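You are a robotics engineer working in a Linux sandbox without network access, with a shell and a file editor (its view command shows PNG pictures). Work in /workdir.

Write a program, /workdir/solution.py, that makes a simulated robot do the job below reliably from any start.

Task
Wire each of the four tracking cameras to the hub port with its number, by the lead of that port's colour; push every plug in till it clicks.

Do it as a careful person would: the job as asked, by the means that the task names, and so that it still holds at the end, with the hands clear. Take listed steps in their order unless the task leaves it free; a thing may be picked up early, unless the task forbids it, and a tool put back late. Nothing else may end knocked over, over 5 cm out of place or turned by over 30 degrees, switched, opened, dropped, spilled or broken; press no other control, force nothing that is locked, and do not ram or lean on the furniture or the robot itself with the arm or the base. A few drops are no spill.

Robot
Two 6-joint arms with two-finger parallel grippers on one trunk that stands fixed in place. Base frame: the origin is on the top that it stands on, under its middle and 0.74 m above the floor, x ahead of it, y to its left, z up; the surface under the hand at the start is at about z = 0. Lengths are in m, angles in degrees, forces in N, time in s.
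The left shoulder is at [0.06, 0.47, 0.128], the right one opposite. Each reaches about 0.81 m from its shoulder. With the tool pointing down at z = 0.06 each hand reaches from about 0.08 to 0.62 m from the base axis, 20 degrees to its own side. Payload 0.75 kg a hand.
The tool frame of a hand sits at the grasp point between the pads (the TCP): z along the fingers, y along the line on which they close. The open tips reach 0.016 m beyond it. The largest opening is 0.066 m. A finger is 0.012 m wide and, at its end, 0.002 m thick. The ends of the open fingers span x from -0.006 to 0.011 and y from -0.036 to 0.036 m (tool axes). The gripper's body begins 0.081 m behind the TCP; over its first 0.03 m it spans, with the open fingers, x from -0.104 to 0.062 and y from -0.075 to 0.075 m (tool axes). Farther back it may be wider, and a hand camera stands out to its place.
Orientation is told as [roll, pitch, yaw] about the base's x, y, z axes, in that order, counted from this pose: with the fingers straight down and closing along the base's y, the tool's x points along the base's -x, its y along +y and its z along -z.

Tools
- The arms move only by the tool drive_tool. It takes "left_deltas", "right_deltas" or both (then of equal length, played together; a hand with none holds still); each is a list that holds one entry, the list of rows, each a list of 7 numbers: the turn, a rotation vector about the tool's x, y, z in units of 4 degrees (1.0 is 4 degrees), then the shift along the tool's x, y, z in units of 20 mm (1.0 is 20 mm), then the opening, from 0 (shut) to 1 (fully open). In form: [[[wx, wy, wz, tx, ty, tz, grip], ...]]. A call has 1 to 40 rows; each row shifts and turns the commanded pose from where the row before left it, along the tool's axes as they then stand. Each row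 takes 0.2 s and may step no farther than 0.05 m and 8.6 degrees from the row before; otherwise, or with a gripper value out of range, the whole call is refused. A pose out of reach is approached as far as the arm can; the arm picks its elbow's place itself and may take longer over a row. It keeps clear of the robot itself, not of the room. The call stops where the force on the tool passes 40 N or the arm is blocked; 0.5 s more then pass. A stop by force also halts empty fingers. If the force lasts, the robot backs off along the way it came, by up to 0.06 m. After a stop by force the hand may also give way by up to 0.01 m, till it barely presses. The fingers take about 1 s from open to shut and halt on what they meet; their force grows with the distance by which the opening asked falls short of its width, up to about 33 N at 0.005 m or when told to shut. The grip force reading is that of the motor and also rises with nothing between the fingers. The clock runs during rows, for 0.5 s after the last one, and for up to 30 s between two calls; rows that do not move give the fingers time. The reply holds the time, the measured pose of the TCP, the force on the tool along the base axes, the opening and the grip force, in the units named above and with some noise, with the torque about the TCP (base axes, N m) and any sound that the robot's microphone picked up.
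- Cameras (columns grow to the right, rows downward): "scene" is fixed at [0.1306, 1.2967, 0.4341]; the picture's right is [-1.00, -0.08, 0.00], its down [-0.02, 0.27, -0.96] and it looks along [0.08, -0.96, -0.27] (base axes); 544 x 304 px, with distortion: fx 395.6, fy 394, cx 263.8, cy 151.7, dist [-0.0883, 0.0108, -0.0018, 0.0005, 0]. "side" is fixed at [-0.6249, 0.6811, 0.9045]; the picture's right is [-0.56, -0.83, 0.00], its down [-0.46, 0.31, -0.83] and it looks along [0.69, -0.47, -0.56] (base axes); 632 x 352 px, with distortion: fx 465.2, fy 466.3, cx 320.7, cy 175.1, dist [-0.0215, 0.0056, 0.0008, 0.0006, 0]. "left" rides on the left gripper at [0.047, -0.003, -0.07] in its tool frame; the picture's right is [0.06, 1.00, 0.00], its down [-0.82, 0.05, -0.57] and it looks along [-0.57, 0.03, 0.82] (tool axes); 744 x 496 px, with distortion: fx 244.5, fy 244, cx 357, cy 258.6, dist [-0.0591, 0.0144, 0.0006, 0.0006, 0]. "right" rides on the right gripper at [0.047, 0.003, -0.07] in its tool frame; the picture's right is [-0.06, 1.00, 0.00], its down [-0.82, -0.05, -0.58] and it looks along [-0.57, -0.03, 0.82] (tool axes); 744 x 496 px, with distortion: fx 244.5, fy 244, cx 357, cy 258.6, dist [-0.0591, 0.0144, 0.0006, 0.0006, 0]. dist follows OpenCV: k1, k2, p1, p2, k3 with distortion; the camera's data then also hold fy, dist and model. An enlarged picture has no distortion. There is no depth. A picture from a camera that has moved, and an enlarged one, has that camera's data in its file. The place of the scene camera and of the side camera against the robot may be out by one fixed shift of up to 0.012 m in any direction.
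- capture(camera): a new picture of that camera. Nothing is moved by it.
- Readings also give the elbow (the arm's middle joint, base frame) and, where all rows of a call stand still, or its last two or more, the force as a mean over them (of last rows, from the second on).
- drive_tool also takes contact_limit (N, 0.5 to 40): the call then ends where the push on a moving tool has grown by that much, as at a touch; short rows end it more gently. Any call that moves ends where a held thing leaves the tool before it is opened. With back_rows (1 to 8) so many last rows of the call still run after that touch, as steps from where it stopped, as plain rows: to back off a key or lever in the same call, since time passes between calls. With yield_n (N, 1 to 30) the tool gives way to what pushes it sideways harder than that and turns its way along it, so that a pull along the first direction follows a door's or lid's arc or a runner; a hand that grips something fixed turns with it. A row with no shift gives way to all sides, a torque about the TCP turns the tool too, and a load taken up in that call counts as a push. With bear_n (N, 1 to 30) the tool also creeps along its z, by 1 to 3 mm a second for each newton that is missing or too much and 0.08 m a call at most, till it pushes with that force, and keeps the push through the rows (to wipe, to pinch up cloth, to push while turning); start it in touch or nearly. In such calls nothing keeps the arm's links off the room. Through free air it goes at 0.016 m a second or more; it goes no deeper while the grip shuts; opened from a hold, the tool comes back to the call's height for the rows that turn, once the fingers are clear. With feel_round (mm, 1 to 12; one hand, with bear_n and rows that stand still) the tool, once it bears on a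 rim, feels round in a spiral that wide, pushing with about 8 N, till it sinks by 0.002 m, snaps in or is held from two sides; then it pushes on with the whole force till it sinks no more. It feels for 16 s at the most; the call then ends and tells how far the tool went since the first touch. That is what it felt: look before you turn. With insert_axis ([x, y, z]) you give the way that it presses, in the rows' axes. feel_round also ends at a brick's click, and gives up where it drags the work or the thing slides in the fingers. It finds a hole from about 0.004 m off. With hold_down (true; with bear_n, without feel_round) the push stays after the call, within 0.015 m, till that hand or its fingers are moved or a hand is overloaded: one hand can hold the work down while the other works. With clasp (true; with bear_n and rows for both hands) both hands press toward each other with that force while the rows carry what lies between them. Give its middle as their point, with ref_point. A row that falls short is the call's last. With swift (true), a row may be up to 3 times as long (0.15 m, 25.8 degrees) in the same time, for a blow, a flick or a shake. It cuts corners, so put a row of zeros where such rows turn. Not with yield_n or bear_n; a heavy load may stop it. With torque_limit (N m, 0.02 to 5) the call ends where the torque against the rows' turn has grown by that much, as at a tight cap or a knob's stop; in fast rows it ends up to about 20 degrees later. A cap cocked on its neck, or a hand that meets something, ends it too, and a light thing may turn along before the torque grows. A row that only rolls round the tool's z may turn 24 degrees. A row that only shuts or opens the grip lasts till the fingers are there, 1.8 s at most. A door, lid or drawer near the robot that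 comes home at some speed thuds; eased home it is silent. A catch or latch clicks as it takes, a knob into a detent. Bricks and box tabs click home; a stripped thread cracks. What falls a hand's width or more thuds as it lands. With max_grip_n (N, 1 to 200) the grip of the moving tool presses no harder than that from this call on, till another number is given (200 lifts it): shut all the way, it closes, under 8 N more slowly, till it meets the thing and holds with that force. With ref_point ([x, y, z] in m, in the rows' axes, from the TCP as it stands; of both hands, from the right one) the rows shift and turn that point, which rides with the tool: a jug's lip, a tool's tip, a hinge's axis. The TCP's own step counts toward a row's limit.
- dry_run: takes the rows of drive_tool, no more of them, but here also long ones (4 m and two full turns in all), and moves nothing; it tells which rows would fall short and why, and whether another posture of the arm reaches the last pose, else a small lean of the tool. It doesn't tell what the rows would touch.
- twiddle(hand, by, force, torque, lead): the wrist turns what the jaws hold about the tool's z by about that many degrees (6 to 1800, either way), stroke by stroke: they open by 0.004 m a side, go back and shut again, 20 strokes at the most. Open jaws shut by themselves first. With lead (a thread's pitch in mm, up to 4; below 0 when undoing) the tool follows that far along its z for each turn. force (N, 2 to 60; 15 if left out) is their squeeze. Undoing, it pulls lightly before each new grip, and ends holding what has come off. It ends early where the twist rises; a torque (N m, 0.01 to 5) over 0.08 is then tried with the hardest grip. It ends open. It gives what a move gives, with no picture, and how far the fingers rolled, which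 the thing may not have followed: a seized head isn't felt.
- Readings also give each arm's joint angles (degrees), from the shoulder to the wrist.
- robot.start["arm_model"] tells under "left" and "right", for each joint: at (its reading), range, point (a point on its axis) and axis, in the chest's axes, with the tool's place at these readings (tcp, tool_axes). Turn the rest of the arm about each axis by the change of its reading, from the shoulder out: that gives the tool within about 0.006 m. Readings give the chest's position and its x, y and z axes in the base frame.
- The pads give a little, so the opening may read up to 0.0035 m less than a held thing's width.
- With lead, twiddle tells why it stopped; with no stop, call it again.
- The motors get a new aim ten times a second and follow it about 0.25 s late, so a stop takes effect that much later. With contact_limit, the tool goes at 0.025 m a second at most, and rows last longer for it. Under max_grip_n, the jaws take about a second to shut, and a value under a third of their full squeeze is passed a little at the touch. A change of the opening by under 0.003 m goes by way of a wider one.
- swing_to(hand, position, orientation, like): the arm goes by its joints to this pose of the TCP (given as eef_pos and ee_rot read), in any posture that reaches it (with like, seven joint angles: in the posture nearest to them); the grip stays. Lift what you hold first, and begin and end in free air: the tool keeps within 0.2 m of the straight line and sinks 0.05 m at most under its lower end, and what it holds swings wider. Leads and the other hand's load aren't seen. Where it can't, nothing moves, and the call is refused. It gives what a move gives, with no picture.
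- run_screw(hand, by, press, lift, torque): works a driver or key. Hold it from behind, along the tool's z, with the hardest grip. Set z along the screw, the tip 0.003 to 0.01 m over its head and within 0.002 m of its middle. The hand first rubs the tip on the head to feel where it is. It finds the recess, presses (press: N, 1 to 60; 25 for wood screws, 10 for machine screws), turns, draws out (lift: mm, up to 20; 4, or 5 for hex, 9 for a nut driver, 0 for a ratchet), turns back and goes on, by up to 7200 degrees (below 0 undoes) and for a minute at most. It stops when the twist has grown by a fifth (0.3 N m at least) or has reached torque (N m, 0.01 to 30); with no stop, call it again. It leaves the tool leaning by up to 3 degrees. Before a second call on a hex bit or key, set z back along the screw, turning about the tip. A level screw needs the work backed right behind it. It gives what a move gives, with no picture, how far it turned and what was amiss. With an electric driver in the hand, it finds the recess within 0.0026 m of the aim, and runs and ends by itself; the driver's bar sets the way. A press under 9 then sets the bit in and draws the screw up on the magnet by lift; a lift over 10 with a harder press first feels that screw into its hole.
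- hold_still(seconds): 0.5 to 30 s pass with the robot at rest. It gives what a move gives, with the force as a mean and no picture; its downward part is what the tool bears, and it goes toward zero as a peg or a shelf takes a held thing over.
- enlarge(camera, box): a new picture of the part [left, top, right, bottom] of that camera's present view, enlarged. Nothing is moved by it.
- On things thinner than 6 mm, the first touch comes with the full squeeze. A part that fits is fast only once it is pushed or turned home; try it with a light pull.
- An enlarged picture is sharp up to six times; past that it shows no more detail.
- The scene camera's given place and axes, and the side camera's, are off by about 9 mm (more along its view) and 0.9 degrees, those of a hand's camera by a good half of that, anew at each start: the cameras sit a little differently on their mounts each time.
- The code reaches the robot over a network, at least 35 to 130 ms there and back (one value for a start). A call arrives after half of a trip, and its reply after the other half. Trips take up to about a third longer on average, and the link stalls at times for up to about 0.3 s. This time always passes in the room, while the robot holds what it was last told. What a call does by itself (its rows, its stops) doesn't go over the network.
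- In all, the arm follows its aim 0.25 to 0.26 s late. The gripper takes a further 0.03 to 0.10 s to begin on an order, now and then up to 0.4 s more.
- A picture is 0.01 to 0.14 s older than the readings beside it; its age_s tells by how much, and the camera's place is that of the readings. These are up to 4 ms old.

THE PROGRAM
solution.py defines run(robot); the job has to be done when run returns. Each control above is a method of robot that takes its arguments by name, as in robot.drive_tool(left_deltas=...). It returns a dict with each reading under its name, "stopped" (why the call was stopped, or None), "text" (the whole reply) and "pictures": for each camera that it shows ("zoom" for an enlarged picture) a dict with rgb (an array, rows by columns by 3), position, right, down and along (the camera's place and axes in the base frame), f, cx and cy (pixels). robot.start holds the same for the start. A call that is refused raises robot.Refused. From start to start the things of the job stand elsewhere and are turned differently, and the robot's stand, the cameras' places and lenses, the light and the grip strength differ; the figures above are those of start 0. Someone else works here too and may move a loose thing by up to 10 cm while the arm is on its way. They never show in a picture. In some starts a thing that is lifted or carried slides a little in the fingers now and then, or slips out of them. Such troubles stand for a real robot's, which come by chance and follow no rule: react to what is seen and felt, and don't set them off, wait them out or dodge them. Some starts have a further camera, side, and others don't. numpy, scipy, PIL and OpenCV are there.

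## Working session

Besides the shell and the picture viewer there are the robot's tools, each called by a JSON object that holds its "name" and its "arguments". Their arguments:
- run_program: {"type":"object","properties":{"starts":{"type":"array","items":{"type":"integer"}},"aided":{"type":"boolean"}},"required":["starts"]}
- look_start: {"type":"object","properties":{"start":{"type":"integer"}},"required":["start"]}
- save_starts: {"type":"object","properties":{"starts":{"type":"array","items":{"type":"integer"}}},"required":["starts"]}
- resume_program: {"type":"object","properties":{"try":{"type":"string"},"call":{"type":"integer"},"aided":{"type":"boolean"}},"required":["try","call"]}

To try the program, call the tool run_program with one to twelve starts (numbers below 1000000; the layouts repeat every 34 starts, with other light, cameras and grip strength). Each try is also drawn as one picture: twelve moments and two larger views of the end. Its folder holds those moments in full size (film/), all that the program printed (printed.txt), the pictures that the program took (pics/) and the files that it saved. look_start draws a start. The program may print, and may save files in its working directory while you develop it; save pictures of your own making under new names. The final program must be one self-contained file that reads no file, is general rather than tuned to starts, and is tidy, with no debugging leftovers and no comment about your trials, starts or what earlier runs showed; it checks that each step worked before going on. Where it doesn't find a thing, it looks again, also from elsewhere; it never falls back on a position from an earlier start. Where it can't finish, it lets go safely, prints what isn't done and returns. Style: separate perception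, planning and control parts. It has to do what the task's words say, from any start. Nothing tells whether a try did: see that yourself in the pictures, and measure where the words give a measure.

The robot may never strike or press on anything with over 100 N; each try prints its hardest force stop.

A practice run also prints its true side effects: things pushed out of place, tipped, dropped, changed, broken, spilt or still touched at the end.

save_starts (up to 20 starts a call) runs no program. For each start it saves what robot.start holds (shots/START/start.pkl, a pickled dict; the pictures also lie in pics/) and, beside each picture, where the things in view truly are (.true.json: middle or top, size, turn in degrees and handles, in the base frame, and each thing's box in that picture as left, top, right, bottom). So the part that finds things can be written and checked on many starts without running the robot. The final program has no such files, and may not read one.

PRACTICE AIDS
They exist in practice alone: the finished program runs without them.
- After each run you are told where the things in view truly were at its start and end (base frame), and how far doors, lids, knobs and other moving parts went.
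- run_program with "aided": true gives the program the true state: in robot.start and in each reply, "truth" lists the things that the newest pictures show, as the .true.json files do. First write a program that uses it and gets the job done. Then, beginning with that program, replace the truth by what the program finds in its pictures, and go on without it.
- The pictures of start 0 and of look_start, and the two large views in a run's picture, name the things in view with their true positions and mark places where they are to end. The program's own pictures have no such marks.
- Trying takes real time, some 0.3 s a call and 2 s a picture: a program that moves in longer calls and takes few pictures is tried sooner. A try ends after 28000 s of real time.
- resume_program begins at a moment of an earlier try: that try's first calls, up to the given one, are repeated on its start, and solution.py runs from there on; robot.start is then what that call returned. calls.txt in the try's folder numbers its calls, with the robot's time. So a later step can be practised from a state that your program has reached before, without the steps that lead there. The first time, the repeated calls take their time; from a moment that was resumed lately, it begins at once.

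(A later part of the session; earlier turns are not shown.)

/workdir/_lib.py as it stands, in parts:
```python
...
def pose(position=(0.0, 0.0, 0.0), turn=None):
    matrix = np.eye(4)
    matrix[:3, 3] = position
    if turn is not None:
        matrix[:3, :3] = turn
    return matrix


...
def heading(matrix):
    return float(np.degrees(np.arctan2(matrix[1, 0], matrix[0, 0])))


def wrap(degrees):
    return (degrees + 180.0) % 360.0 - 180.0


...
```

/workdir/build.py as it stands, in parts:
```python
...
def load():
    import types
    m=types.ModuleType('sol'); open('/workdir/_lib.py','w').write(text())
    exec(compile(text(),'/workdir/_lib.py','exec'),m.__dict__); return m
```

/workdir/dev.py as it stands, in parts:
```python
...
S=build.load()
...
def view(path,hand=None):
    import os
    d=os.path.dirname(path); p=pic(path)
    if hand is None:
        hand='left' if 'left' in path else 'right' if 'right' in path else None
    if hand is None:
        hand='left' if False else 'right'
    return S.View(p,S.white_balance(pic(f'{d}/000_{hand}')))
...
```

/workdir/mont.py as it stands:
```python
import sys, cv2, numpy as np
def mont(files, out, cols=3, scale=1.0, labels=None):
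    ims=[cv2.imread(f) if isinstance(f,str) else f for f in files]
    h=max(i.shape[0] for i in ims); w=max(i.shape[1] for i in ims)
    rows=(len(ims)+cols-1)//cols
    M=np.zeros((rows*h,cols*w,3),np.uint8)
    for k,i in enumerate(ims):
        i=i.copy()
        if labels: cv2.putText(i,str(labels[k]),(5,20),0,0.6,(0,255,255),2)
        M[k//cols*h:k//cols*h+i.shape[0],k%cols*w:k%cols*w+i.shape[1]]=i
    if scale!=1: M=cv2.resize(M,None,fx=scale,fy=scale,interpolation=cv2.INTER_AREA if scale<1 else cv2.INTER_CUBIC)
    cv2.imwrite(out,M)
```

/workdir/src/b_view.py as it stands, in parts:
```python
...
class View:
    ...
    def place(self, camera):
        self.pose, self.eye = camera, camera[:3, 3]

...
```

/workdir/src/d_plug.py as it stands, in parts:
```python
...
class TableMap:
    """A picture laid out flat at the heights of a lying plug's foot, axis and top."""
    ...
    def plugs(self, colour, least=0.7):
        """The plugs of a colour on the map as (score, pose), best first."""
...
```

```bash
cd /workdir && cat src/c_socket.py src/d_plug.py
```

```text
# ------------------------------------------------------------------------ sockets

def socket_edges(count=9):
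    """Points on a socket's print: place, tangent, outward direction, rectangle and side."""
    rows = []
    for ring, size in enumerate((FRAME_OUTER, FRAME_INNER, RIM)):
        for side, (y, z) in enumerate(((1, 0), (-1, 0), (0, 1), (0, -1))):
            for s in np.linspace(-0.8, 0.8, count):
                place = (0, (y + s * abs(z)) * size[0] / 2, (z + s * abs(y)) * size[1] / 2)
                rows.append((*place, 0, abs(z), abs(y), 0, y, z, ring, side))
    rows = np.array(rows)
    return rows[:, :3], rows[:, 3:6], rows[:, 6:9], rows[:, 9].astype(int), rows[:, 10].astype(int)


def fit_socket(view, colour, guess, sigma, reach=0.002, hidden=None):
    """Refine a socket's pose. Returns it with the share of each rectangle's sides that was seen.

    `hidden` tells which base frame points something in the hand covers.
    """
    points, tangents, outwards, ring, side = socket_edges()
    tint = view.rgb @ np.float32(FRAME_TINTS[colour])
    light = view.rgb.mean(axis=2)
    scale = view.pixels_per_metre(guess[:3, 3])
    current, good = guess, np.zeros(len(points), bool)
    for span in (reach, reach / 2, 0.0007, 0.0005):
        span = max(span * scale, 1.5)
        turn = current[:3, :3].T
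        world = apply(current, points)
        pixels, normals = outward_normals(view, world, tangents @ turn, outwards @ turn)
        spread = max(0.0007 * scale, 0.7)
        lines, offsets = profiles(tint, pixels, normals, span, spread)
        response = slope(lines) * np.where(ring == 0, -1, 1)[:, None]
        lines, _ = profiles(light, pixels, normals, span, spread)
        gap = int(np.clip(0.0006 * scale, 1.5, 4) / PROFILE_STEP)
        ridge = lines - (np.roll(lines, gap, axis=1) + np.roll(lines, -gap, axis=1)) / 2
        response[ring == 2] = ridge[ring == 2]
        found, strength = peaks(response, offsets, span)
        usable = view.inside(pixels, span + 4) & (strength > 0.008) & ((ring < 2) | (scale > 2500))
        if hidden is not None:
            usable &= ~hidden(world)
        if usable.sum() < 8:
            return current, np.zeros((3, 4))
        weights = usable * np.clip(strength / 0.03, 0, 1)
        slack = max(0.5, span / 6)
        current, error = solve_pose(view, current, points, pixels + found[:, None] * normals,
                                    normals, weights, guess, sigma, slack)
        good = usable & (np.abs(error) < max(0.6, 0.00017 * scale))
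    seen = [[good[(ring == r) & (side == s)].mean() for s in range(4)] for r in range(3)]
    return current, np.array(seen)


def frame_response(tint, step):
    """How well a coloured frame, upright and of the right size, is centred at each map cell."""
    outer, inner = FRAME_OUTER / 2 / step, FRAME_INNER / 2 / step
    middle, band = (outer + inner) / 2, (outer - inner).mean()
    thin = max(1, int(round(band / 2)))
    contrasts = []
    for axis in (0, 1):
        length = int(inner[1 - axis]) * 2 - 1
        strip = cv2.blur(tint, (thin, length) if axis == 0 else (length, thin))
        for sign in (-1, 1):
            on, out, within = (np.roll(strip, sign * int(round(d)), axis=1 - axis) for d in
                               (middle[axis], middle[axis] + band, middle[axis] - band))
            contrasts += [on - out, on - within]
    contrasts = np.sort(contrasts, axis=0)
    return (contrasts[0] + contrasts[1]) / 2


def search_sockets(view, colour, faces, width, height, count):
    """Likely poses of sockets of a colour on the given trial faces, best first."""
    step = 0.001
    y, z = np.meshgrid(np.arange(-width, width, step), np.arange(-height, height, step))
    cells = np.stack([np.zeros_like(y), y, z], axis=-1)
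    tint = view.rgb @ np.float32(FRAME_TINTS[colour])
    if view.pixels_per_metre(faces[0][:3, 3]) > 2 / step:
        tint = cv2.GaussianBlur(tint, (0, 0), 1.5)
    finds = []
    for face in faces:
        pixels = view.project(apply(face, cells))
        response = frame_response(sample(tint, pixels), step) * view.inside(pixels)
        tops = (response > 0.012) & (response >= cv2.dilate(response, np.ones((15, 15))))
        finds += [(response[i, j], face @ pose(cells[i, j])) for i, j in np.argwhere(tops)]
    best = []
    for _, found in sorted(finds, key=lambda find: -find[0]):
        ray = unit(found[:3, 3] - view.eye)
        if len(best) < count and all(ray @ unit(b[:3, 3] - view.eye) < 0.9992 for b in best):
            best.append(found)
    return best


def frame_colour(view, socket):
    """The lead colour that a socket's frame has against its own dark middle, or None."""
    points, _, _, ring, _ = socket_edges()
    band = (points[ring == 0] + points[ring == 1]) / 2
    on, within = (np.median(sample(view.rgb, view.project(apply(socket, p))[None])[0], axis=0)
                  for p in (band, 0.45 * points[ring == 2]))
    own = np.maximum(on - 0.7 * within, 1e-3)
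    hue, saturation, _ = cv2.cvtColor(np.float32([[own]]), cv2.COLOR_RGB2HSV)[0, 0]
    for colour, (low, high, _) in HUES.items():
        if saturation > 0.25 and abs(wrap(hue - (low + high) / 2)) < (high - low) / 2 + 7:
            return colour
    return None


def find_sockets(view, faces, width, height, colours=COLOURS):
    """The sockets that a picture shows clearly near the trial faces, as (colour, pose)."""
    finds = []
    for colour in colours:
        for guess in search_sockets(view, colour, faces, width, height, 5):
            socket, seen = fit_socket(view, colour, guess, [0.03] * 3 + [4] * 3)
            if seen[:2].mean() > 0.75 and frame_colour(view, socket) == colour:
                finds.append((colour, socket))
    return finds


# ------------------------------------------------------------------------ plugs

def box_outline(eye, centre, size, rounding, spacing=0.0012):
    """Points on the outline of a rounded box seen from `eye`, with tangents and normals."""
    half = np.asarray(size) / 2 - rounding
    rows = [np.zeros((0, 9))]
    for a in range(3):
        b, c = (a + 1) % 3, (a + 2) % 3
        tangent = np.eye(3)[a]
        for sb, sc in itertools.product((-1, 1), repeat=2):
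            corner = np.array(centre, float)
            corner[[b, c]] += sb * half[b], sc * half[c]
            normal = unit(np.cross(tangent, corner - eye))
            normal *= np.sign(normal[b] * sb + normal[c] * sc)
            if normal[b] * sb >= 0 and normal[c] * sc >= 0:
                run = np.linspace(-1, 1, int(2 * half[a] / spacing)) * (half[a] - 0.0007)
                points = corner + rounding * normal + run[:, None] * tangent
                rows.append(np.c_[points, np.tile(np.r_[tangent, normal], (len(run), 1))])
    return np.vstack(rows)


def behind_box(eye, points, half):
    """Whether the line of sight to each point passes through a box about the origin."""
    ray = points - eye
    ray = np.where(np.abs(ray) < 1e-9, 1e-9, ray)
    crossings = np.stack([(-half - eye) / ray, (half - eye) / ray])
    enter, leave = crossings.min(axis=0).max(axis=1), crossings.max(axis=0).min(axis=1)
    return (enter < leave) & (enter < 1)


def plug_edges(eye):
    """Outline points of a plug's body and metal tip as seen from `eye`, and which are metal."""
    body = box_outline(eye, (0, 0, 0), BODY, BODY_ROUNDING)
    length = TIP[0] - TIP_CHAMFER
    tip = box_outline(eye, (BODY[0] / 2 + length / 2, 0, 0), (length, *TIP[1:]), 0.0, 0.0008)
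    tip = tip[~behind_box(eye, tip[:, :3], BODY / 2 + 0.0003)]
    rows = np.vstack([body, tip])
    return rows[:, :3], rows[:, 3:6], rows[:, 6:], np.arange(len(rows)) >= len(body)


def fit_plug(view, colour, guess, sigma, reach=0.003, prior=None):
    """Refine a plug's pose. Returns it with the shares of body and tip outline that were seen."""
    member = view.member(colour)
    scale = view.pixels_per_metre(guess[:3, 3])
    prior = guess if prior is None else prior
    current, seen = guess, (0.0, 0.0)
    for stage, span in enumerate((reach, reach, reach / 2, 0.001, 0.0006, 0.0005)):
        span = max(span * scale, 1.5)
        points, tangents, outwards, metal = plug_edges(apply(inverse(current), view.eye))
        turn = current[:3, :3].T
        pixels, normals = outward_normals(view, apply(current, points), tangents @ turn,
                                          outwards @ turn)
        spread = max(0.0004 * scale, 0.7)
        lines, offsets = profiles(view.rgb, pixels, normals, span, spread)
        change = np.linalg.norm(slope(lines), axis=2)
        own, _ = profiles(member, pixels, normals, span, spread)
        inner, outer = np.roll(own, 6, axis=1), np.roll(own, -6, axis=1)
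        fitting = np.where(metal[:, None], (1 - inner) * (stage > 1), np.maximum(inner - outer, 0))
        found, strength = peaks(change, offsets, span, np.minimum(change, 0.3) * fitting)
        usable = view.inside(pixels, 4) & (strength > 0.015)
        if usable.sum() < 10:
            return current, (0.0, 0.0)
        weights = usable * np.clip(strength / 0.1, 0, 1)
        current, error = solve_pose(view, current, points, pixels + found[:, None] * normals,
                                    normals, weights, prior, sigma, max(0.6, span / 5))
        good = usable & (np.abs(error) < max(0.7, 0.00022 * scale))
        seen = (good[~metal].mean(), good[metal].mean() if metal.any() else 0.0)
    return current, seen


def plug_probes():
    """Points of a plug's plan: on its body, on its boot, beside its body, on its metal tip."""
    x, y = BODY[:2] / 2
    body = [(a, b) for a in np.linspace(-x + 0.002, x - 0.002, 6) for b in (-0.006, 0, 0.006)]
    boot = [(-x - a, 0) for a in (0.002, 0.005, 0.008, 0.011, 0.014, 0.017)]
    beside = [(a, s * (y + 0.003)) for a in np.linspace(-x, x, 6) for s in (-1, 1)]
    beside += [(-x - a, s * 0.0085) for a in (0.004, 0.009) for s in (-1, 1)]
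    tip = [(x + a, b) for a in (0.005, 0.009) for b in (-0.003, 0, 0.003)]
    return [np.array(points) for points in (body, boot, beside, tip)]


class TableMap:
    """A picture laid out flat at the heights of a lying plug's foot, axis and top."""

    STEP = 0.001

    def __init__(self, view, table, half_size):
        """`table` is a pose on the table top in the middle of the square to be mapped."""
        self.view, self.table, self.half = view, table, np.array(half_size, float)
        x, y = np.meshgrid(*(np.arange(-h, h, self.STEP) for h in self.half))
        self.pixels = [view.project(apply(table, np.stack([x, y, np.full_like(x, z)], axis=-1)))
                       for z in (0.002, 0.008, 0.0135)]
        self.layers = {colour: [sample(view.member(colour), pixels) for pixels in self.pixels]
                       for colour in COLOURS}

    def cells(self, places):
        return (places + self.half) / self.STEP

    def candidates(self, colour):
        """Places where the colour lies thicker than a cable."""
        mask = (np.minimum(self.layers[colour][1], self.layers[colour][2]) > 0.5).astype(np.uint8)
        depth = cv2.GaussianBlur(cv2.distanceTransform(mask, cv2.DIST_L2, 5), (0, 0), 1.0)
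        tops = np.argwhere((depth > 4.0) & (depth < 14) & (depth >= cv2.dilate(depth, np.ones((17, 17)))))
        tops = sorted(tops, key=lambda top: abs(depth[tuple(top)] - 8))[:14]
        return [top[::-1] * self.STEP - self.half for top in tops]

    def match(self, colour, place):
        """The best lie of a plug of this colour near a place: its score and its pose."""
        foot, axis, top = self.layers[colour]
        others = np.max([self.layers[c][2] for c in COLOURS if c != colour], axis=0)
        maps = (np.maximum(np.minimum(foot, top), 0.6 * others), np.maximum(axis, 0.5 * others),
                np.minimum(foot, top), np.minimum(axis, top))
        best = np.array([*place, 0.0])
        for span, step, turns in ((0.012, 0.002, np.arange(0, 360, 10)),
                                  (0.002, 0.0007, np.arange(-9, 10, 1.5))):
            grid = np.arange(-span, span + 1e-6, step)
            tries = best + np.array(list(itertools.product(grid, grid, turns)))
            cos, sin = np.cos(np.radians(tries[:, 2:])), np.sin(np.radians(tries[:, 2:]))
            score = np.zeros(len(tries))
            for image, probe, weight in zip(maps, plug_probes(), (0.75, 0.25, -0.6, -0.4)):
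                places = np.stack([tries[:, :1] + cos * probe[:, 0] - sin * probe[:, 1],
                                   tries[:, 1:2] + sin * probe[:, 0] + cos * probe[:, 1]], axis=-1)
                score += weight * sample(image, self.cells(places)).mean(axis=1)
            best = tries[score >= score.max() - 0.01].mean(axis=0) if span < 0.01 else tries[
                np.argmax(score)]
        return score.max(), self.table @ pose((*best[:2], BODY[2] / 2), rot("z", best[2]))

    def plugs(self, colour, least=0.7):
        """The plugs of a colour on the map as (score, pose), best first."""
        finds = sorted((self.match(colour, place) for place in self.candidates(colour)),
                       key=lambda find: -find[0])
        kept = []
        for score, plug in finds:
            if score > least and all(np.linalg.norm((plug - k)[:3, 3]) > 0.015 for _, k in kept):
                kept.append((score, plug))
        return kept
```

```bash
cd /workdir && cat src/e_finger.py src/f_reach.py src/k_hand.py dbg.py x1.py dev.py mk.py build.py
```

```text
# ------------------------------------------------------------------------ fingertips

# Three edges of the +y finger as its camera sees them, in tool axes with the jaws shut:
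# start, end and the direction away from the finger.
FINGER_EDGES = np.array([
    [(0.0069, 0.0, 0.0171), (-0.0013, 0.0, 0.0166), (0, -1, 0)],
    [(-0.0027, 0.0001, 0.0150), (-0.0096, 0.0019, -0.0035), (0, -1, 0)],
    [(0.0077, 0.0025, 0.0159), (0.0086, 0.0168, 0.0005), (1, 0, 0)]])


def finger_edges(opening, count=10):
    rows = []
    for side, (start, end, away) in itertools.product((-1, 1), FINGER_EDGES):
        points = np.linspace(start, end, count) + (0, opening / 2, 0)
        rows.append(np.c_[points, np.tile(np.r_[unit(end - start), away], (count, 1))]
                    * np.tile((1, side, 1), 3))
    rows = np.vstack(rows)
    return rows[:, :3], rows[:, 3:6], rows[:, 6:]


def fit_fingers(view, tool, opening):
    """Where a picture shows the tool, which the readings put at `tool`; also the share seen."""
    points, tangents, outwards = finger_edges(opening)
    light = np.log(view.rgb.mean(axis=2) + 0.05)
    turn = tool[:3, :3].T
    _, normals = outward_normals(view, apply(tool, points), tangents @ turn, outwards @ turn)
    scale = view.pixels_per_metre(tool[:3, 3])
    shifts = np.array(list(itertools.product(np.arange(-0.012, 0.0121, 0.001), repeat=3)))
    pixels = view.project(apply(tool, points) + shifts[:, None])
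    rise = sample(light, pixels + 0.0009 * scale * normals) - sample(
        light, pixels - 0.0009 * scale * normals)
    current = guess = shifted(tool, shifts[np.argmax(np.clip(rise, -0.5, 0.5).sum(axis=1))])
    for span in (0.0015 * scale, 0.0008 * scale):
        pixels, normals = outward_normals(view, apply(current, points), tangents @ turn,
                                          outwards @ turn)
        lines, offsets = profiles(view.rgb.mean(axis=2), pixels, normals, span, 1.0)
        found, strength = peaks(slope(lines), offsets, span)
        current, error = solve_pose(view, current, points, pixels + found[:, None] * normals,
                                    normals, np.clip(strength / 0.08, 0, 1), guess,
                                    [0.003] * 3 + [0.3] * 3, 0.7)
    return current, np.mean((np.abs(error) < 0.0004 * scale) & (strength > 0.02))


# ======================================================================== planning

TOOL_DOWN = np.diag([-1.0, 1.0, -1.0])


def tool_turn(yaw, pitch, roll=0.0):
    """A tool that faces `yaw`, its fingers leaning forward by `pitch` and left by `roll`."""
    return rot("z", yaw) @ rot("x", roll) @ rot("y", -pitch) @ TOOL_DOWN


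def tool_angles(tool):
    yaw, roll, pitch = Rotation.from_matrix(tool[:3, :3] @ TOOL_DOWN).as_euler("ZXY", degrees=True)
    return np.array([yaw, -pitch, roll])


class ArmModel:
    """Which poses an arm reaches with its elbow up and room to spare in every joint."""

    JOINTS = [0, 1, 3, 4, 5, 6]
    SPARE_REACH, SPARE_ANGLE, LEAST_WRIST_BEND = 0.022, 6.0, 18.0

    def __init__(self, start, name):
        model = start["arm_model"][name]
        chest = pose(start["chest position"], np.array(start["chest axes"]).T)
        self.at, self.limits = np.array(model["at"]), np.array(model["range"])
        self.points = apply(chest, model["point"])
        self.axes = unit(np.array(model["axis"]) @ chest[:3, :3].T)
        self.tool = chest @ pose(model["tcp"], np.array(model["tool_axes"]).T)
        self.shoulder, elbow, wrist = self.points[[1, 3, 5]]
        self.wrist = apply(inverse(self.tool), wrist)
        self.reach = np.linalg.norm(elbow - self.shoulder) + np.linalg.norm(wrist - elbow)

    def forward(self, joints):
        """The tool's pose at these joint angles, and its Jacobian."""
        chain, axes, points = np.eye(4), [], []
        for j in self.JOINTS:
            axes.append(chain[:3, :3] @ self.axes[j])
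            points.append(apply(chain, self.points[j]))
            turn = cv2.Rodrigues(self.axes[j] * np.radians(joints[j] - self.at[j]))[0]
            chain = chain @ pose(self.points[j] - turn @ self.points[j], turn)
        tool = chain @ self.tool
        return tool, np.vstack([np.cross(axes, tool[:3, 3] - points).T, np.transpose(axes)])

    def bearing(self, tool):
        way = apply(tool, self.wrist) - self.shoulder
        return float(np.degrees(np.arctan2(way[1], way[0])))

    def stretch(self, tool):
        return np.linalg.norm(apply(tool, self.wrist) - self.shoulder)

    def posture(self, tool):
        """Joint angles that give this tool pose, or None."""
        if self.stretch(tool) > self.reach - self.SPARE_REACH:
            return None
        sense, bearing = self.axes[0, 2], self.bearing(tool)
        joints = np.array([sense * bearing, 0, 0, 100, 0, 70,
                           sense * wrap(bearing - tool_angles(tool)[0])], float)
        for _ in range(25):
            reached, jacobian = self.forward(joints)
            error = np.r_[(tool - reached)[:3, 3],
                          np.radians(turn_vector(tool[:3, :3] @ reached[:3, :3].T))]
            if np.linalg.norm(error) < 1e-3:
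                room = np.minimum(joints - self.limits[:, 0], self.limits[:, 1] - joints)
                fits = room[self.JOINTS].min() > self.SPARE_ANGLE and joints[3] > 30
                return joints if fits and joints[5] > self.LEAST_WRIST_BEND else None
            step = np.linalg.solve(jacobian.T @ jacobian + 1e-5 * np.eye(6), jacobian.T @ error)
            joints[self.JOINTS] += np.degrees(step * min(1.0, 0.5 / np.abs(step).max()))
        return None


# ======================================================================== control

FULL_OPENING = 0.066
SAG = np.array([0.0, 0.0, 0.007])


class Hand:
    """One arm with its gripper and camera."""

    def __init__(self, robot, name):
        self.robot, self.name = robot, name
        self.side = 1.0 if name == "left" else -1.0
        self.model = ArmModel(robot.start, name)
        self.gains = white_balance(robot.start["pictures"][name])
        self.grip = 1.0
        self.read(robot.start)
        self.aim = shifted(self.tool, SAG)
        # The camera in the tool frame: as the readings have it, and as it really sits.
        self.told_mount = inverse(self.tool) @ View(robot.start["pictures"][name], self.gains).pose
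        self.mount = self.told_mount

    def read(self, reply):
        self.reply = reply
        self.tool = pose(reply[self.name + "_eef_pos"],
                         rot("xyz", reply[self.name + "_ee_rot"]) @ TOOL_DOWN)
        self.opening = reply[self.name + "_opening"]
        self.joints = np.array(reply[self.name + "_joint angles"])

    def look(self, around=None, width=None):
        """A new picture: the whole view, or `width` pixels round a point, enlarged."""
        if around is None:
            picture = self.robot.capture(camera=self.name)["pictures"][self.name]
        else:
            whole = View(self.robot.start["pictures"][self.name], self.gains)
            whole.place(self.tool @ self.mount)
            size = np.array([whole.width, whole.height])
            box = size * width / whole.width
            corner = np.clip(whole.project(around) - box / 2, 0, size - box)
            picture = self.robot.enlarge(camera=self.name, box=[
                int(v) for v in (*corner, *(corner + box))])["pictures"]["zoom"]
        view = View(picture, self.gains)
        self.tool = view.pose @ inverse(self.told_mount)
        view.place(self.tool @ self.mount)
        return view

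    def calibrate(self, view):
        """Find how the camera sits from where it sees the fingertips; True if it saw them well."""
        seen_at, share = fit_fingers(view, self.tool, self.opening)
        if share < 0.7:
            return False
        self.mount = inverse(seen_at) @ view.pose
        view.place(self.tool @ self.mount)
        return True

    def swing(self, tool):
        """Go by the joints to a pose in free air, into the elbow-up posture."""
        like = [float(v) for v in self.model.posture(tool)]
        self.aim = shifted(tool, SAG)
        angles = Rotation.from_matrix(tool[:3, :3] @ TOOL_DOWN).as_euler("xyz", degrees=True)
        self.read(self.robot.swing_to(hand=self.name, position=self.aim[:3, 3].tolist(),
                                      orientation=angles.tolist(), like=like))

    def rows(self, aims, step, turn):
        """Rows that take the commanded pose through `aims`, turning by yaw, pitch and roll."""
        rows, last = [], self.aim
        for aim in aims:
            start, end = tool_angles(last), tool_angles(aim)
            for angles, tool in ((start, last), (end, aim)):
                bearing = self.model.bearing(tool)
                angles[0] = bearing + wrap(angles[0] - bearing)
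            count = max(1, int(np.ceil(max(np.linalg.norm((aim - last)[:3, 3]) / step,
                                           np.linalg.norm(end - start) / turn))))
            places = np.linspace(last[:3, 3], aim[:3, 3], count + 1)
            for place, angles in zip(places[1:], np.linspace(start, end, count + 1)[1:]):
                new = pose(place, tool_turn(*angles))
                change = inverse(last) @ new
                rows.append([*(turn_vector(change[:3, :3]) / 4), *(change[:3, 3] / 0.02), self.grip])
                last = new
        return [[float(v) for v in row] for row in rows]

    def drive(self, aims, step=0.03, turn=7.0, rest=1, **options):
        """Command the tool through poses; True if nothing stopped it or fell short."""
        rows = self.rows(aims, step, turn) + [[0.0] * 6 + [self.grip]] * rest
        done = True
        for first in range(0, len(rows), 40):
            self.read(self.robot.drive_tool(**{self.name + "_deltas": [rows[first:first + 40]]},
                                            **options))
            done = not self.reply["stopped"] and "out of reach" not in self.reply["text"]
            if not done:
                break
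        self.aim = aims[-1] if done else shifted(self.tool, SAG)
        return done

    def move(self, *tools, **options):
        """Go through poses, allowing for the arm's sag."""
        return self.drive([shifted(tool, SAG) for tool in tools], **options)

    def correct(self, tool, **options):
        """Move the command by as much as the tool lies off a pose."""
        turn = tool[:3, :3] @ self.tool[:3, :3].T @ self.aim[:3, :3]
        return self.drive([pose(self.aim[:3, 3] + (tool - self.tool)[:3, 3], turn)], **options)

    def set_opening(self, opening):
        self.grip = float(np.clip(opening / FULL_OPENING, 0, 1))
        self.drive([self.aim], rest=0)



# ---- development only
import pickle as _pk
_LOG=[]
def D(T): return '%s %s'%(np.round(T[:3,3]*1000,1).tolist(),np.round(Rotation.from_matrix(T[:3,:3]).as_euler('xyz',degrees=True),1).tolist())
def keep(tag,**kw):
    for k,v in kw.items():
        if isinstance(v,View):
            kw[k]=dict(pose=v.pose,n=getattr(v,'n',None),hand=getattr(v,'hand',None))
    _LOG.append((tag,kw))
def dump(): _pk.dump(_LOG,open('log.pkl','wb'))
_look=Hand.look; _N=[0]
def _look2(self,*a,**k):
    v=_look(self,*a,**k); v.n=_N[0]; v.hand=self.name; _N[0]+=1; keep('look',view=v,tool=self.tool,opening=self.opening); return v
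Hand.look=_look2
def run(robot):
    H=[Hand(robot,n) for n in HANDS]
    for h in H: h.swing(pose([0.14,0.27*h.side,0.26],tool_turn(0,0)))
    for h in H:
        h.drive([h.aim]); v=h.look(); print(h.name,h.calibrate(v),D(inverse(h.told_mount)@h.mount)); keep('table',view=v)
        h.move(pose([0.22,0.27*h.side,0.24],tool_turn(0,18))); v=h.look(); keep('table',view=v)
        h.move(pose([0.24,0.20*h.side,0.17],tool_turn(0,42))); v=h.look(); keep('rail',view=v)
        f=find_sockets(v,[pose([x,v.eye[1],0.038],rot('z',a)) for x in np.arange(0.35,0.58,0.02) for a in (-7,7)],0.42,0.05)
        for c,T in f: print(' ',c,D(T))
        f=sorted(f,key=lambda t:-h.side*t[1][1,3])
        for c,T in f[:3:2]:
            t=pose([T[0,3]-0.08,T[1,3],0.06],tool_turn(0,25))
            if h.model.posture(t) is None: continue
            h.move(t,rest=2); v=h.look(); keep('near',view=v)
            for c2,T2 in find_sockets(v,[pose([T[0,3]+d,T[1,3],T[2,3]]) for d in np.arange(-0.03,0.031,0.01)],0.04,0.04,[c]): print('  near',c2,D(T2),'diff',np.round((T2-T)[:3,3]*1000,1),'tool err',np.round((h.tool-t)[:3,3]*1000,1),np.round(tool_angles(h.tool),1))
        h.move(pose([0.2,0.3*h.side,0.22],tool_turn(0,10)))
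    dump()
import build,json,cv2,pickle,glob,time,numpy as np
from mont import mont
np.set_printoptions(precision=4,suppress=True,linewidth=200)
S=build.load()
def pic(path):
    path=path.replace('.png','')
    d={k:(np.array(v) if isinstance(v,list) else v) for k,v in json.load(open(path+'.json')).items()}
    d['rgb']=cv2.imread(path+'.png')[...,::-1].copy(); return d
def view(path,hand=None):
    import os
    d=os.path.dirname(path); p=pic(path)
    if hand is None:
        hand='left' if 'left' in path else 'right' if 'right' in path else None
    if hand is None:
        hand='left' if False else 'right'
    return S.View(p,S.white_balance(pic(f'{d}/000_{hand}')))
def bgr(v,g=1.0): return (np.clip(v.rgb[...,::-1],0,1)**g*255).astype(np.uint8).copy()
def dots(im,uv,c=(0,255,255),r=1):
    for u in np.asarray(uv).reshape(-1,2): cv2.circle(im,(int(u[0]*8),int(u[1]*8)),int(r*8),c,-1,cv2.LINE_AA,3)
def desc(T): return '%s %s'%(np.round(T[:3,3]*1000,1),np.round(S.Rotation.from_matrix(T[:3,:3]).as_euler('xyz',degrees=True),1))
import sys,build
t=build.text()
for f in sys.argv[1:]: t+=open(f).read()
open('/workdir/solution.py','w').write(t); compile(t,'s','exec')
import glob,sys
def text(dev=False):
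    t=''.join(open(f).read() for f in sorted(glob.glob('/workdir/src/*.py')))
    return t
def load():
    import types
    m=types.ModuleType('sol'); open('/workdir/_lib.py','w').write(text())
    exec(compile(text(),'/workdir/_lib.py','exec'),m.__dict__); return m
```

```bash
cd /workdir && ls runs/ runs/008_start1 runs/008_start1/pics; cat runs/008_start1/printed.txt; cat runs/008_start1/calls.txt; cat shots/1/*side*.true.json | head -80; ls shots/1
```

```text
runs/:
003_start0
004_start0
005_start0
006_start0
007_start0
008_start1
008_start19
008_start27
008_start3

runs/008_start1:
calls.txt
film
film.png
log.pkl
pics
printed.txt
solution.py

runs/008_start1/pics:
000_left.json
000_left.png
000_right.json
000_right.png
000_scene.json
000_scene.png
000_side.json
000_side.png
004_left.json
004_left.png
007_left.json
007_left.png
009_left.json
009_left.png
012_left.json
012_left.png
014_left.json
014_left.png
018_right.json
018_right.png
020_right.json
020_right.png
022_right.json
022_right.png
025_right.json
025_right.png
027_right.json
027_right.png
left True [2.2, -0.2, 2.7] [0.0, 0.0, 0.3]
  red [368.9, 61.2, 24.3] [1.5, 1.9, 2.0]
  red [368.8, 198.5, 26.2] [0.7, 2.7, -0.4]
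  yellow [372.0, 10.0, 21.1] [1.4, 2.6, 0.6]
  green [365.8, 326.4, 30.2] [0.5, 1.8, -1.0]
  green [371.9, -38.7, 20.7] [1.9, 2.8, 1.2]
  blue [371.7, -86.9, 20.0] [1.7, 2.9, 1.1]
  near green [374.8, 321.4, 28.9] [0.0, 2.8, 0.2] diff [ 9.  -5.1 -1.3] tool err [-2.2  1.   6.6] [-0.  25.   0.1]
  near red [375.9, 52.9, 28.0] [0.9, 3.8, 1.3] diff [ 6.9 -8.3  3.7] tool err [ 0.2  7.  -1.6] [ 0.5 24.4  1. ]
right True [-2.3, 8.2, -0.9] [0.1, -0.0, -0.3]
  red [354.7, 57.2, 42.0] [1.4, 0.3, 1.4]
  yellow [356.3, 8.0, 40.5] [1.6, 0.4, 1.6]
  yellow [368.2, -357.2, 28.0] [2.2, 0.8, 1.8]
  green [358.5, -40.8, 38.3] [1.3, 1.4, 1.3]
  blue [364.2, -228.7, 32.1] [2.4, 1.1, 3.2]
  blue [360.4, -90.1, 36.5] [1.1, 1.5, 1.9]
  near yellow [370.8, -366.0, 38.1] [2.1, -1.5, 1.1] diff [ 2.6 -8.9 10.1] tool err [-0.1  0.4  5.7] [-0.1 24.9 -0.1]
  near blue [366.7, -94.7, 34.3] [2.5, 0.6, 1.5] diff [ 6.3 -4.6 -2.1] tool err [ 0.2 -6.9  1.8] [ 0.  24.6 -1.3]
1 1.7 s swing_to
2 3.2 s swing_to
3 4.2 s drive_tool
4 4.3 s capture
5 6.0 s drive_tool
6 6.1 s capture
7 7.7 s drive_tool
8 7.8 s capture
9 11.4 s drive_tool
10 11.5 s capture
11 14.3 s drive_tool
12 14.4 s capture
13 17.5 s drive_tool
14 18.5 s drive_tool
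15 18.6 s capture
16 20.1 s drive_tool
17 20.2 s capture
18 21.8 s drive_tool
19 21.9 s capture
20 25.7 s drive_tool
21 25.8 s capture
22 28.6 s drive_tool
23 28.7 s capture
24 31.6 s drive_tool
pics
start.pklcat: 'shots/1/*side*.true.json': No such file or directory
```

View /workdir/start0/pics/000_side.png

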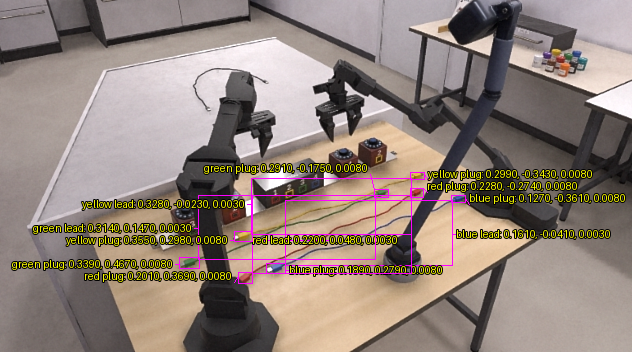

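```bash
cd /workdir && python3 -c "
from dev import *
mont(['runs/008_start1/pics/%s.png'%n for n in ['004_left','007_left','009_left','012_left','018_right','020_right']],'v/a.png',2,1.0)
"; ls shots/1/pics; cat shots/1/pics/000_scene.true.json | head -c 1500
```

```text
000_left.json
000_left.png
000_left.true.json
000_right.json
000_right.png
000_right.true.json
000_scene.json
000_scene.png
000_scene.true.json
000_side.json
000_side.png
000_side.true.json
{"time_s": 0.0, "things": [{"name": "blue lead", "centre": [0.194, -0.16, 0.005], "corners": [[0.186, 0.133, 0.008], [0.186, 0.133, 0.008], [0.238, -0.453, 0.008], [0.238, -0.453, 0.008]], "top_z": 0.008, "box": [257, 123, 321, 252]}, {"name": "blue plug", "centre": [0.191, 0.158, 0.008], "size": [0.017, 0.015, 0.053], "yaw": -10.0, "tilt": 90, "foot_top_z": [0.0, 0.015], "box": [259, 116, 266, 124]}, {"name": "blue plug", "centre": [0.243, -0.477, 0.008], "size": [0.017, 0.015, 0.053], "yaw": -169.0, "tilt": 90, "foot_top_z": [0.0, 0.015], "box": [318, 252, 335, 276]}, {"name": "red lead", "centre": [0.149, -0.022, 0.003], "corners": [[0.125, 0.272, 0.008], [0.125, 0.272, 0.008], [0.165, -0.316, 0.008], [0.165, -0.316, 0.008]], "top_z": 0.008, "box": [240, 108, 272, 209]}, {"name": "red plug", "centre": [0.124, 0.296, 0.008], "size": [0.017, 0.015, 0.053], "yaw": 3.0, "tilt": 90, "foot_top_z": [0.0, 0.015]}, {"name": "red plug", "centre": [0.166, -0.34, 0.008], "size": [0.017, 0.015, 0.053], "yaw": -177.0, "tilt": 90, "foot_top_z": [0.0, 0.015], "box": [267, 208, 278, 226]}, {"name": "green lead", "centre": [0.3, 0.088, 0.003], "corners": [[0.294, 0.385, 0.008], [0.294, 0.385, 0.008], [0.309, -0.209, 0.008], [0.309, -0.209, 0.008]], "top_z": 0.008, "box": [284, 96, 326, 180]}, {"name": "green plug", "centre": [0.293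, 0.409, 0.008], "size": [0.017, 0.015, 0.053], "yaw": 1.0, "tilt": 90, "foot_top_z": [0.0, 0.015], "box": [281, 91, 286, 97]}, {"name": "green plug", "centre": [
```

View /workdir/v/a.png

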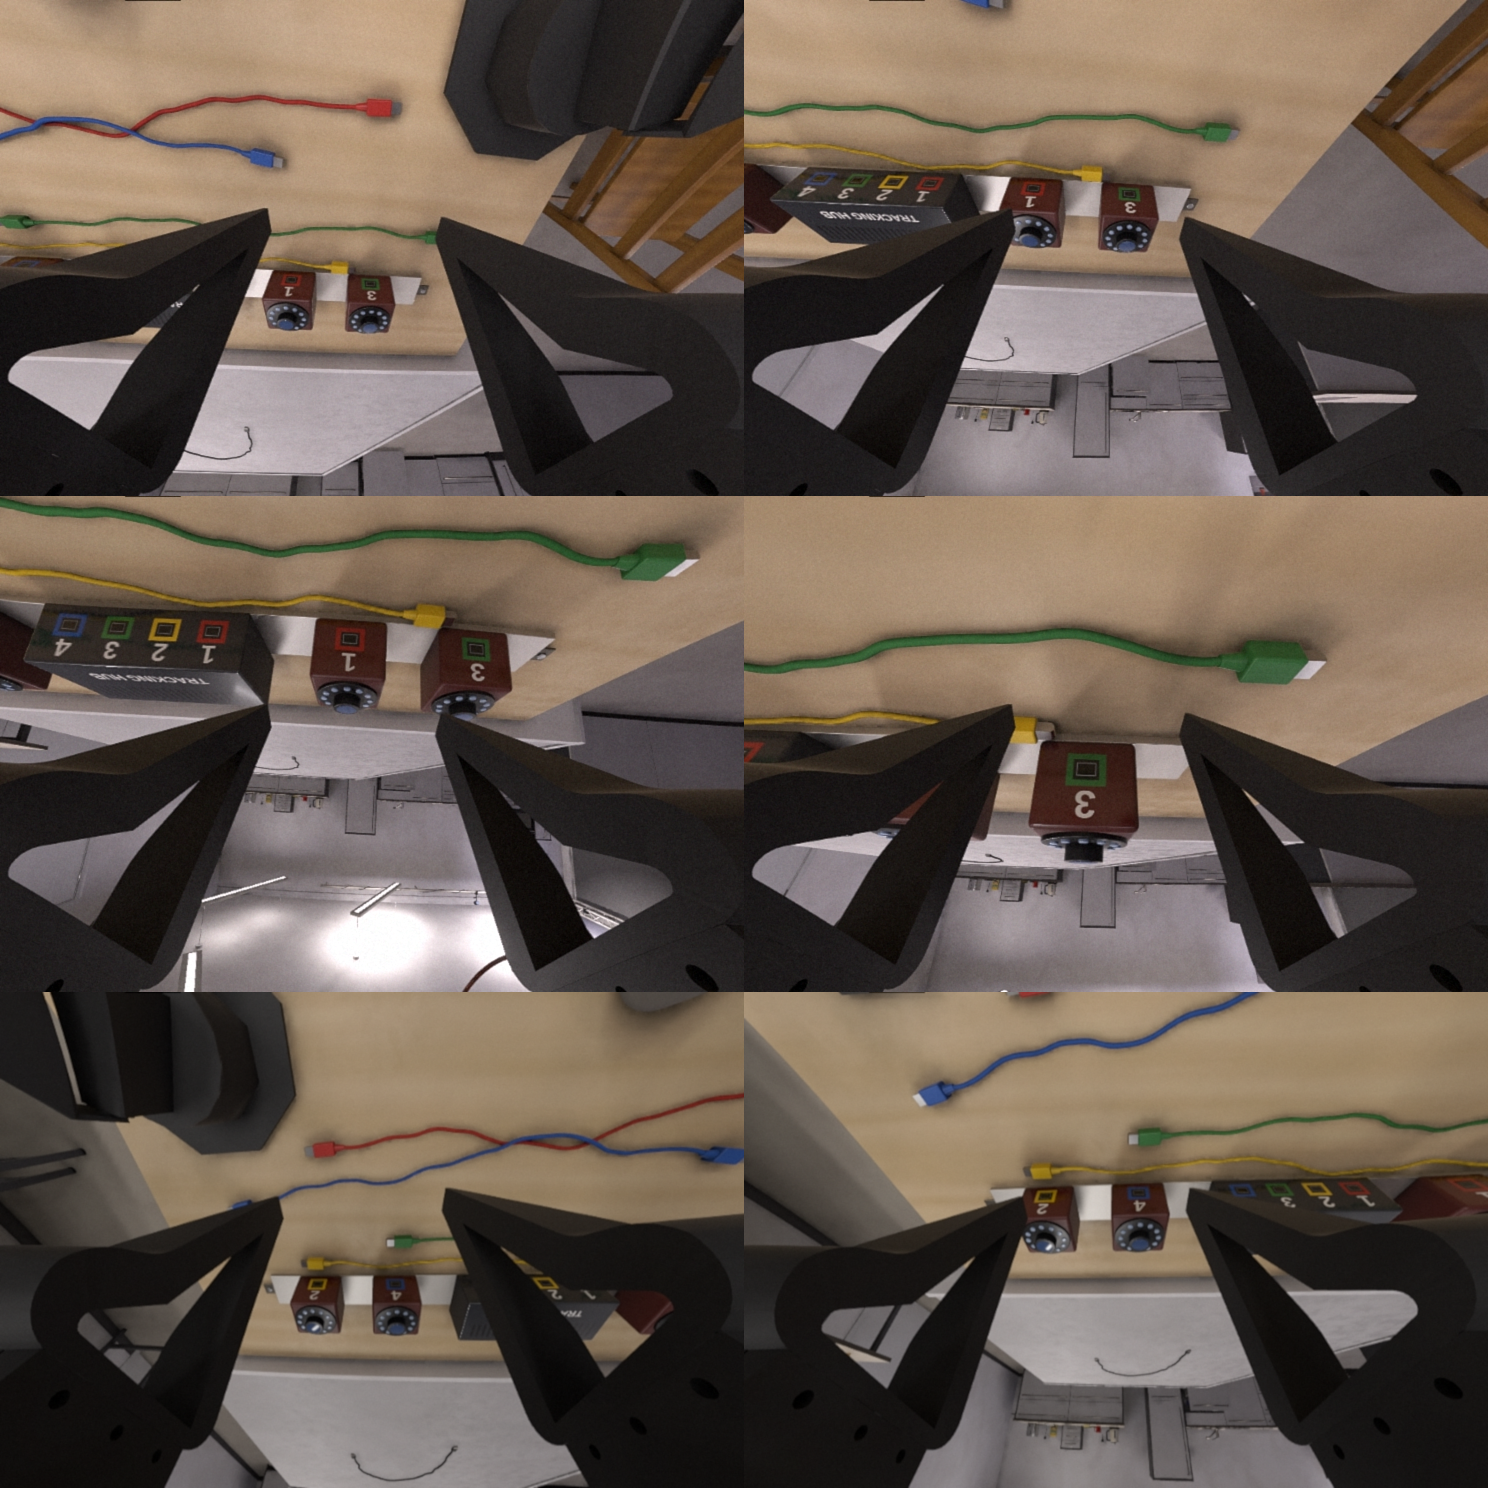

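```bash
cd /workdir && cat >> dev.py <<'EOF'
def truth(start):
    out={}
    for f in glob.glob(f'/workdir/shots/{start%34}/pics/000_*.true.json'):
        for t in json.load(open(f))['things']:
            if 'plug' in t['name']: out[(t['name'].split()[0],tuple(t['centre']))]=t
    return [(k[0],np.array(k[1]),S.wrap(t['yaw']+90),t) for k,t in sorted(out.items())]
def looks(run):
    """views of a run's log in order, with calibrated poses"""
    import re
    files=sorted((f for f in glob.glob(f'{run}/pics/*.png') if not f.split('/')[-1].startswith('000')),key=lambda f:int(f.split('/')[-1].split('_')[0]))
    log=pickle.load(open(f'{run}/log.pkl','rb'))
    def get(d):
        v=view(files[d['n']],d['hand']); v.place(d['pose']); v.file=files[d['n']]; v.hand=d['hand']; return v
    return log,get
EOF
cat > t8.py <<'EOF'
from dev import *
for st in (1,3,19,27):
    log,get=looks(f'runs/008_start{st}')
    T=truth(st)
    for tag,kw in log:
        if tag!='table': continue
        v=get(kw['view']); s=1 if v.hand=='left' else -1
        t0=time.time()
        m=S.TableMap(v,S.pose([0.22,0.28*s,0]),(0.3,0.36))
        out=[]
        for c in S.COLOURS:
            for sc,p in m.plugs(c,0.5):
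                near=min((t for t in T if t[0]==c),key=lambda t:np.linalg.norm(t[1]-p[:3,3]),default=None)
                out.append('%s %.2f %s d%s a%.0f'%(c,sc,np.round(p[:2,3]*1000),np.round((p[:2,3]-near[1][:2])*1000),S.wrap(S.heading(p)-near[2])))
        print(st,v.file[-12:],'%.1fs'%(time.time()-t0)); print('   '+'\n   '.join(out))
EOF
python3 t8.py
```

```text
1 004_left.png 0.4s
   red 1.00 [108. 298.] d[-16.   2.] a-1
   red 0.77 [371. 282.] d[247. -14.] a81
   yellow 0.98 [339. 257.] d[-27.  -6.] a0
   green 0.76 [276. 392.] d[-17. -17.] a1
   blue 0.87 [171. 160.] d[-20.   2.] a-3
1 007_left.png 0.4s
   red 0.74 [375. 289.] d[251.  -7.] a82
   red 0.55 [366.   8.] d[ 242. -288.] a143
   red 0.50 [370.  37.] d[ 246. -259.] a6
   yellow 0.99 [344. 263.] d[-22.   0.] a-0
   yellow 0.64 [367. -13.] d[   1. -276.] a11
   green 1.00 [279. 408.] d[-14.  -1.] a-1
1 18_right.png 0.4s
   red 0.99 [ 165. -320.] d[-1. 20.] a-1
   red 0.65 [ 413. -192.] d[247. 148.] a-73
   red 0.65 [ 434. -402.] d[268. -62.] a-20
   red 0.62 [ 435. -347.] d[269.  -7.] a-173
   red 0.56 [ 462. -181.] d[296. 159.] a88
   yellow 0.89 [ 350. -359.] d[-1. 21.] a1
   yellow 0.72 [ 397. -362.] d[46. 18.] a179
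   yellow 0.65 [413.  43.] d[  47. -220.] a-56
   yellow 0.61 [412.  69.] d[  46. -194.] a-29
   green 0.97 [ 311. -212.] d[ 2. 21.] a2
1 20_right.png 0.5s
   red 0.71 [ 430. -346.] d[264.  -6.] a-171
   red 0.64 [ 415. -189.] d[249. 151.] a-71
   red 0.55 [ 431. -397.] d[265. -57.] a85
   red 0.54 [ 454. -179.] d[288. 161.] a89
   yellow 0.94 [ 353. -360.] d[ 2. 20.] a2
   yellow 0.73 [ 398. -363.] d[47. 17.] a-176
   yellow 0.61 [405.  62.] d[  39. -201.] a-13
   yellow 0.57 [396.  39.] d[  30. -224.] a136
   green 0.99 [ 311. -213.] d[ 2. 20.] a2
   blue 0.94 [ 244. -454.] d[ 1. 23.] a-2
3 005_left.png 0.4s
   red 1.00 [ 84. 319.] d[-23. -13.] a2
   red 0.65 [315. 306.] d[208. -26.] a-22
   red 0.65 [360. 253.] d[253. -79.] a-85
   red 0.60 [318. 260.] d[211. -72.] a-155
   red 0.55 [352. 401.] d[245.  69.] a-60
   red 0.54 [326. 126.] d[ 219. -206.] a-173
   red 0.52 [342. 434.] d[235. 102.] a18
   yellow 0.99 [199. 243.] d[-21. -10.] a4
   green 0.96 [209. 439.] d[-32. -15.] a3
3 007_left.png 0.5s
   red 0.69 [353. 313.] d[246. -19.] a-13
   red 0.68 [338. 463.] d[231. 131.] a5
   red 0.66 [356. 252.] d[249. -80.] a-168
   red 0.65 [327. 379.] d[220.  47.] a88
   red 0.63 [343. 416.] d[236.  84.] a43
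   red 0.63 [406. 400.] d[299.  68.] a-68
   red 0.62 [321. 295.] d[214. -37.] a98
   red 0.59 [374. 392.] d[267.  60.] a-129
   red 0.54 [322. 262.] d[215. -70.] a116
   yellow 1.00 [202. 239.] d[-18. -14.] a4
   yellow 0.52 [334.  63.] d[ 114. -190.] a-168
   green 0.99 [213. 433.] d[-28. -21.] a3
   blue 0.58 [416. 291.] d[416. -38.] a11
3 15_right.png 0.4s
   red 1.00 [ 149. -291.] d[ 5. 18.] a-0
   red 0.70 [ 374. -222.] d[230.  87.] a99
   red 0.70 [ 383. -280.] d[239.  29.] a-18
   red 0.66 [ 355. -224.] d[211.  85.] a-94
   red 0.61 [ 349. -143.] d[205. 166.] a-40
   red 0.56 [ 354. -285.] d[210.  24.] a-102
   yellow 0.99 [ 248. -367.] d[ 5. 20.] a2
   green 0.99 [ 311. -163.] d[ 7. 23.] a2
   blue 1.00 [ 104. -288.] d[ 5. 18.] a-0
   blue 0.68 [472. -66.] d[373. 240.] a-178
   blue 0.50 [ 468. -247.] d[369.  59.] a-138
3 18_right.png 0.4s
   red 0.70 [386. -51.] d[242. 258.] a158
   red 0.66 [ 372. -227.] d[228.  82.] a-165
   red 0.60 [ 349. -142.] d[205. 167.] a-22
   red 0.58 [ 371. -282.] d[227.  27.] a-27
   red 0.58 [ 353. -286.] d[209.  23.] a-89
   red 0.54 [354. -77.] d[210. 232.] a-84
   yellow 1.00 [ 251. -371.] d[ 8. 16.] a3
   green 1.00 [ 309. -165.] d[ 5. 21.] a3
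   blue 0.55 [ 462. -248.] d[363.  58.] a-139
19 004_left.png 0.4s
   red 1.00 [161. 374.] d[-16. -23.] a1
   red 0.72 [381. 191.] d[ 204. -206.] a168
   red 0.66 [421. 391.] d[244.  -6.] a1
   red 0.64 [376. 376.] d[199. -21.] a137
   red 0.59 [410. 379.] d[233. -18.] a-75
   red 0.57 [421. 331.] d[244. -66.] a-54
   red 0.54 [383. 320.] d[206. -77.] a146
   yellow 0.96 [307. 202.] d[-14. -21.] a0
   yellow 0.63 [396.   7.] d[  75. -216.] a-134
   blue 0.91 [185. 244.] d[-13. -21.] a93
   blue 0.51 [503. 204.] d[305. -61.] a-73
19 007_left.png 0.5s
   red 0.74 [382. 190.] d[ 205. -207.] a-157
   red 0.70 [380. 321.] d[203. -76.] a101
   red 0.66 [417. 393.] d[240.  -4.] a6
   red 0.63 [424. 333.] d[247. -64.] a-54
   red 0.62 [438. 246.] d[ 261. -151.] a-86
   red 0.62 [165. 377.] d[-12. -20.] a7
   red 0.61 [413. 351.] d[236. -46.] a-50
   red 0.59 [388. 385.] d[211. -12.] a97
   yellow 0.99 [309. 203.] d[-12. -20.] a2
   yellow 0.58 [392.  11.] d[  71. -212.] a22
   yellow 0.58 [395. -17.] d[  74. -240.] a-143
   green 0.96 [284. 458.] d[-19. -29.] a2
   green 0.62 [393. -67.] d[42. 82.] a13
   blue 0.99 [186. 246.] d[-12. -19.] a90
   blue 0.62 [500. 209.] d[302. -56.] a89
19 18_right.png 0.3s
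   red 1.00 [ 168. -241.] d[-16.  -1.] a2
   red 0.71 [ 408. -351.] d[ 224. -111.] a88
   red 0.67 [ 401. -289.] d[217. -49.] a97
   red 0.64 [ 401. -148.] d[217.  92.] a-150
   blue 0.90 [ 144. -363.] d[-8. -2.] a-164
19 20_right.png 0.4s
   red 0.75 [ 172. -248.] d[-12.  -8.] a2
   red 0.69 [ 380. -299.] d[196. -59.] a-83
   red 0.67 [ 369. -167.] d[185.  73.] a-58
   red 0.64 [ 415. -362.] d[ 231. -122.] a-12
   red 0.64 [ 405. -164.] d[221.  76.] a97
   red 0.61 [ 402. -301.] d[218. -61.] a96
   yellow 0.99 [ 273. -418.] d[-7. -1.] a5
   yellow 0.65 [360.  62.] d[  39. -161.] a-20
   green 0.95 [ 327. -154.] d[-24.  -5.] a7
27 004_left.png 0.5s
   red 1.00 [248. 442.] d[ 7. 21.] a-3
   red 0.75 [451. 413.] d[210.  -8.] a108
   red 0.67 [511. 366.] d[270. -55.] a169
   red 0.61 [475. 420.] d[234.  -1.] a-75
   red 0.56 [430. 118.] d[ 189. -303.] a31
   red 0.55 [482. 357.] d[241. -64.] a90
   red 0.51 [426.  81.] d[187. 303.] a-43
   yellow 0.87 [406. 354.] d[ 2. 13.] a-8
   yellow 0.68 [420.  66.] d[  16. -275.] a52
   green 0.80 [330. 412.] d[ 6. 11.] a-4
   blue 1.00 [131. 387.] d[ 3. 24.] a-4
27 007_left.png 0.4s
   red 1.00 [244. 447.] d[ 3. 26.] a-2
   red 0.53 [439. 276.] d[ 198. -145.] a-22
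   red 0.51 [425. 122.] d[ 184. -299.] a57
   red 0.51 [517. 423.] d[276.   2.] a-9
   yellow 0.90 [404. 361.] d[ 0. 20.] a-5
   yellow 0.56 [429.  44.] d[  25. -297.] a-150
   yellow 0.52 [429.  75.] d[  25. -266.] a30
   green 1.00 [327. 423.] d[ 3. 22.] a-2
27 18_right.png 0.3s
   red 0.99 [ 258. -230.] d[19. -8.] a0
   red 0.73 [ 507. -315.] d[268. -93.] a87
   red 0.55 [ 505. -379.] d[ 266. -157.] a74
   yellow 0.89 [ 445. -315.] d[ 30. -13.] a-0
   green 0.94 [ 382. -250.] d[24. -9.] a4
   blue 0.96 [ 142. -288.] d[18. -8.] a-2
27 20_right.png 0.4s
   red 1.00 [ 256. -228.] d[17. -6.] a-1
   red 0.60 [ 508. -380.] d[ 269. -158.] a67
   yellow 0.91 [ 441. -312.] d[ 26. -10.] a1
   yellow 0.55 [464.  53.] d[  60. -288.] a126
   yellow 0.51 [473.  65.] d[  69. -276.] a-31
   green 0.97 [ 379. -248.] d[21. -7.] a2
   green 0.52 [473.  30.] d[115. 271.] a147
```

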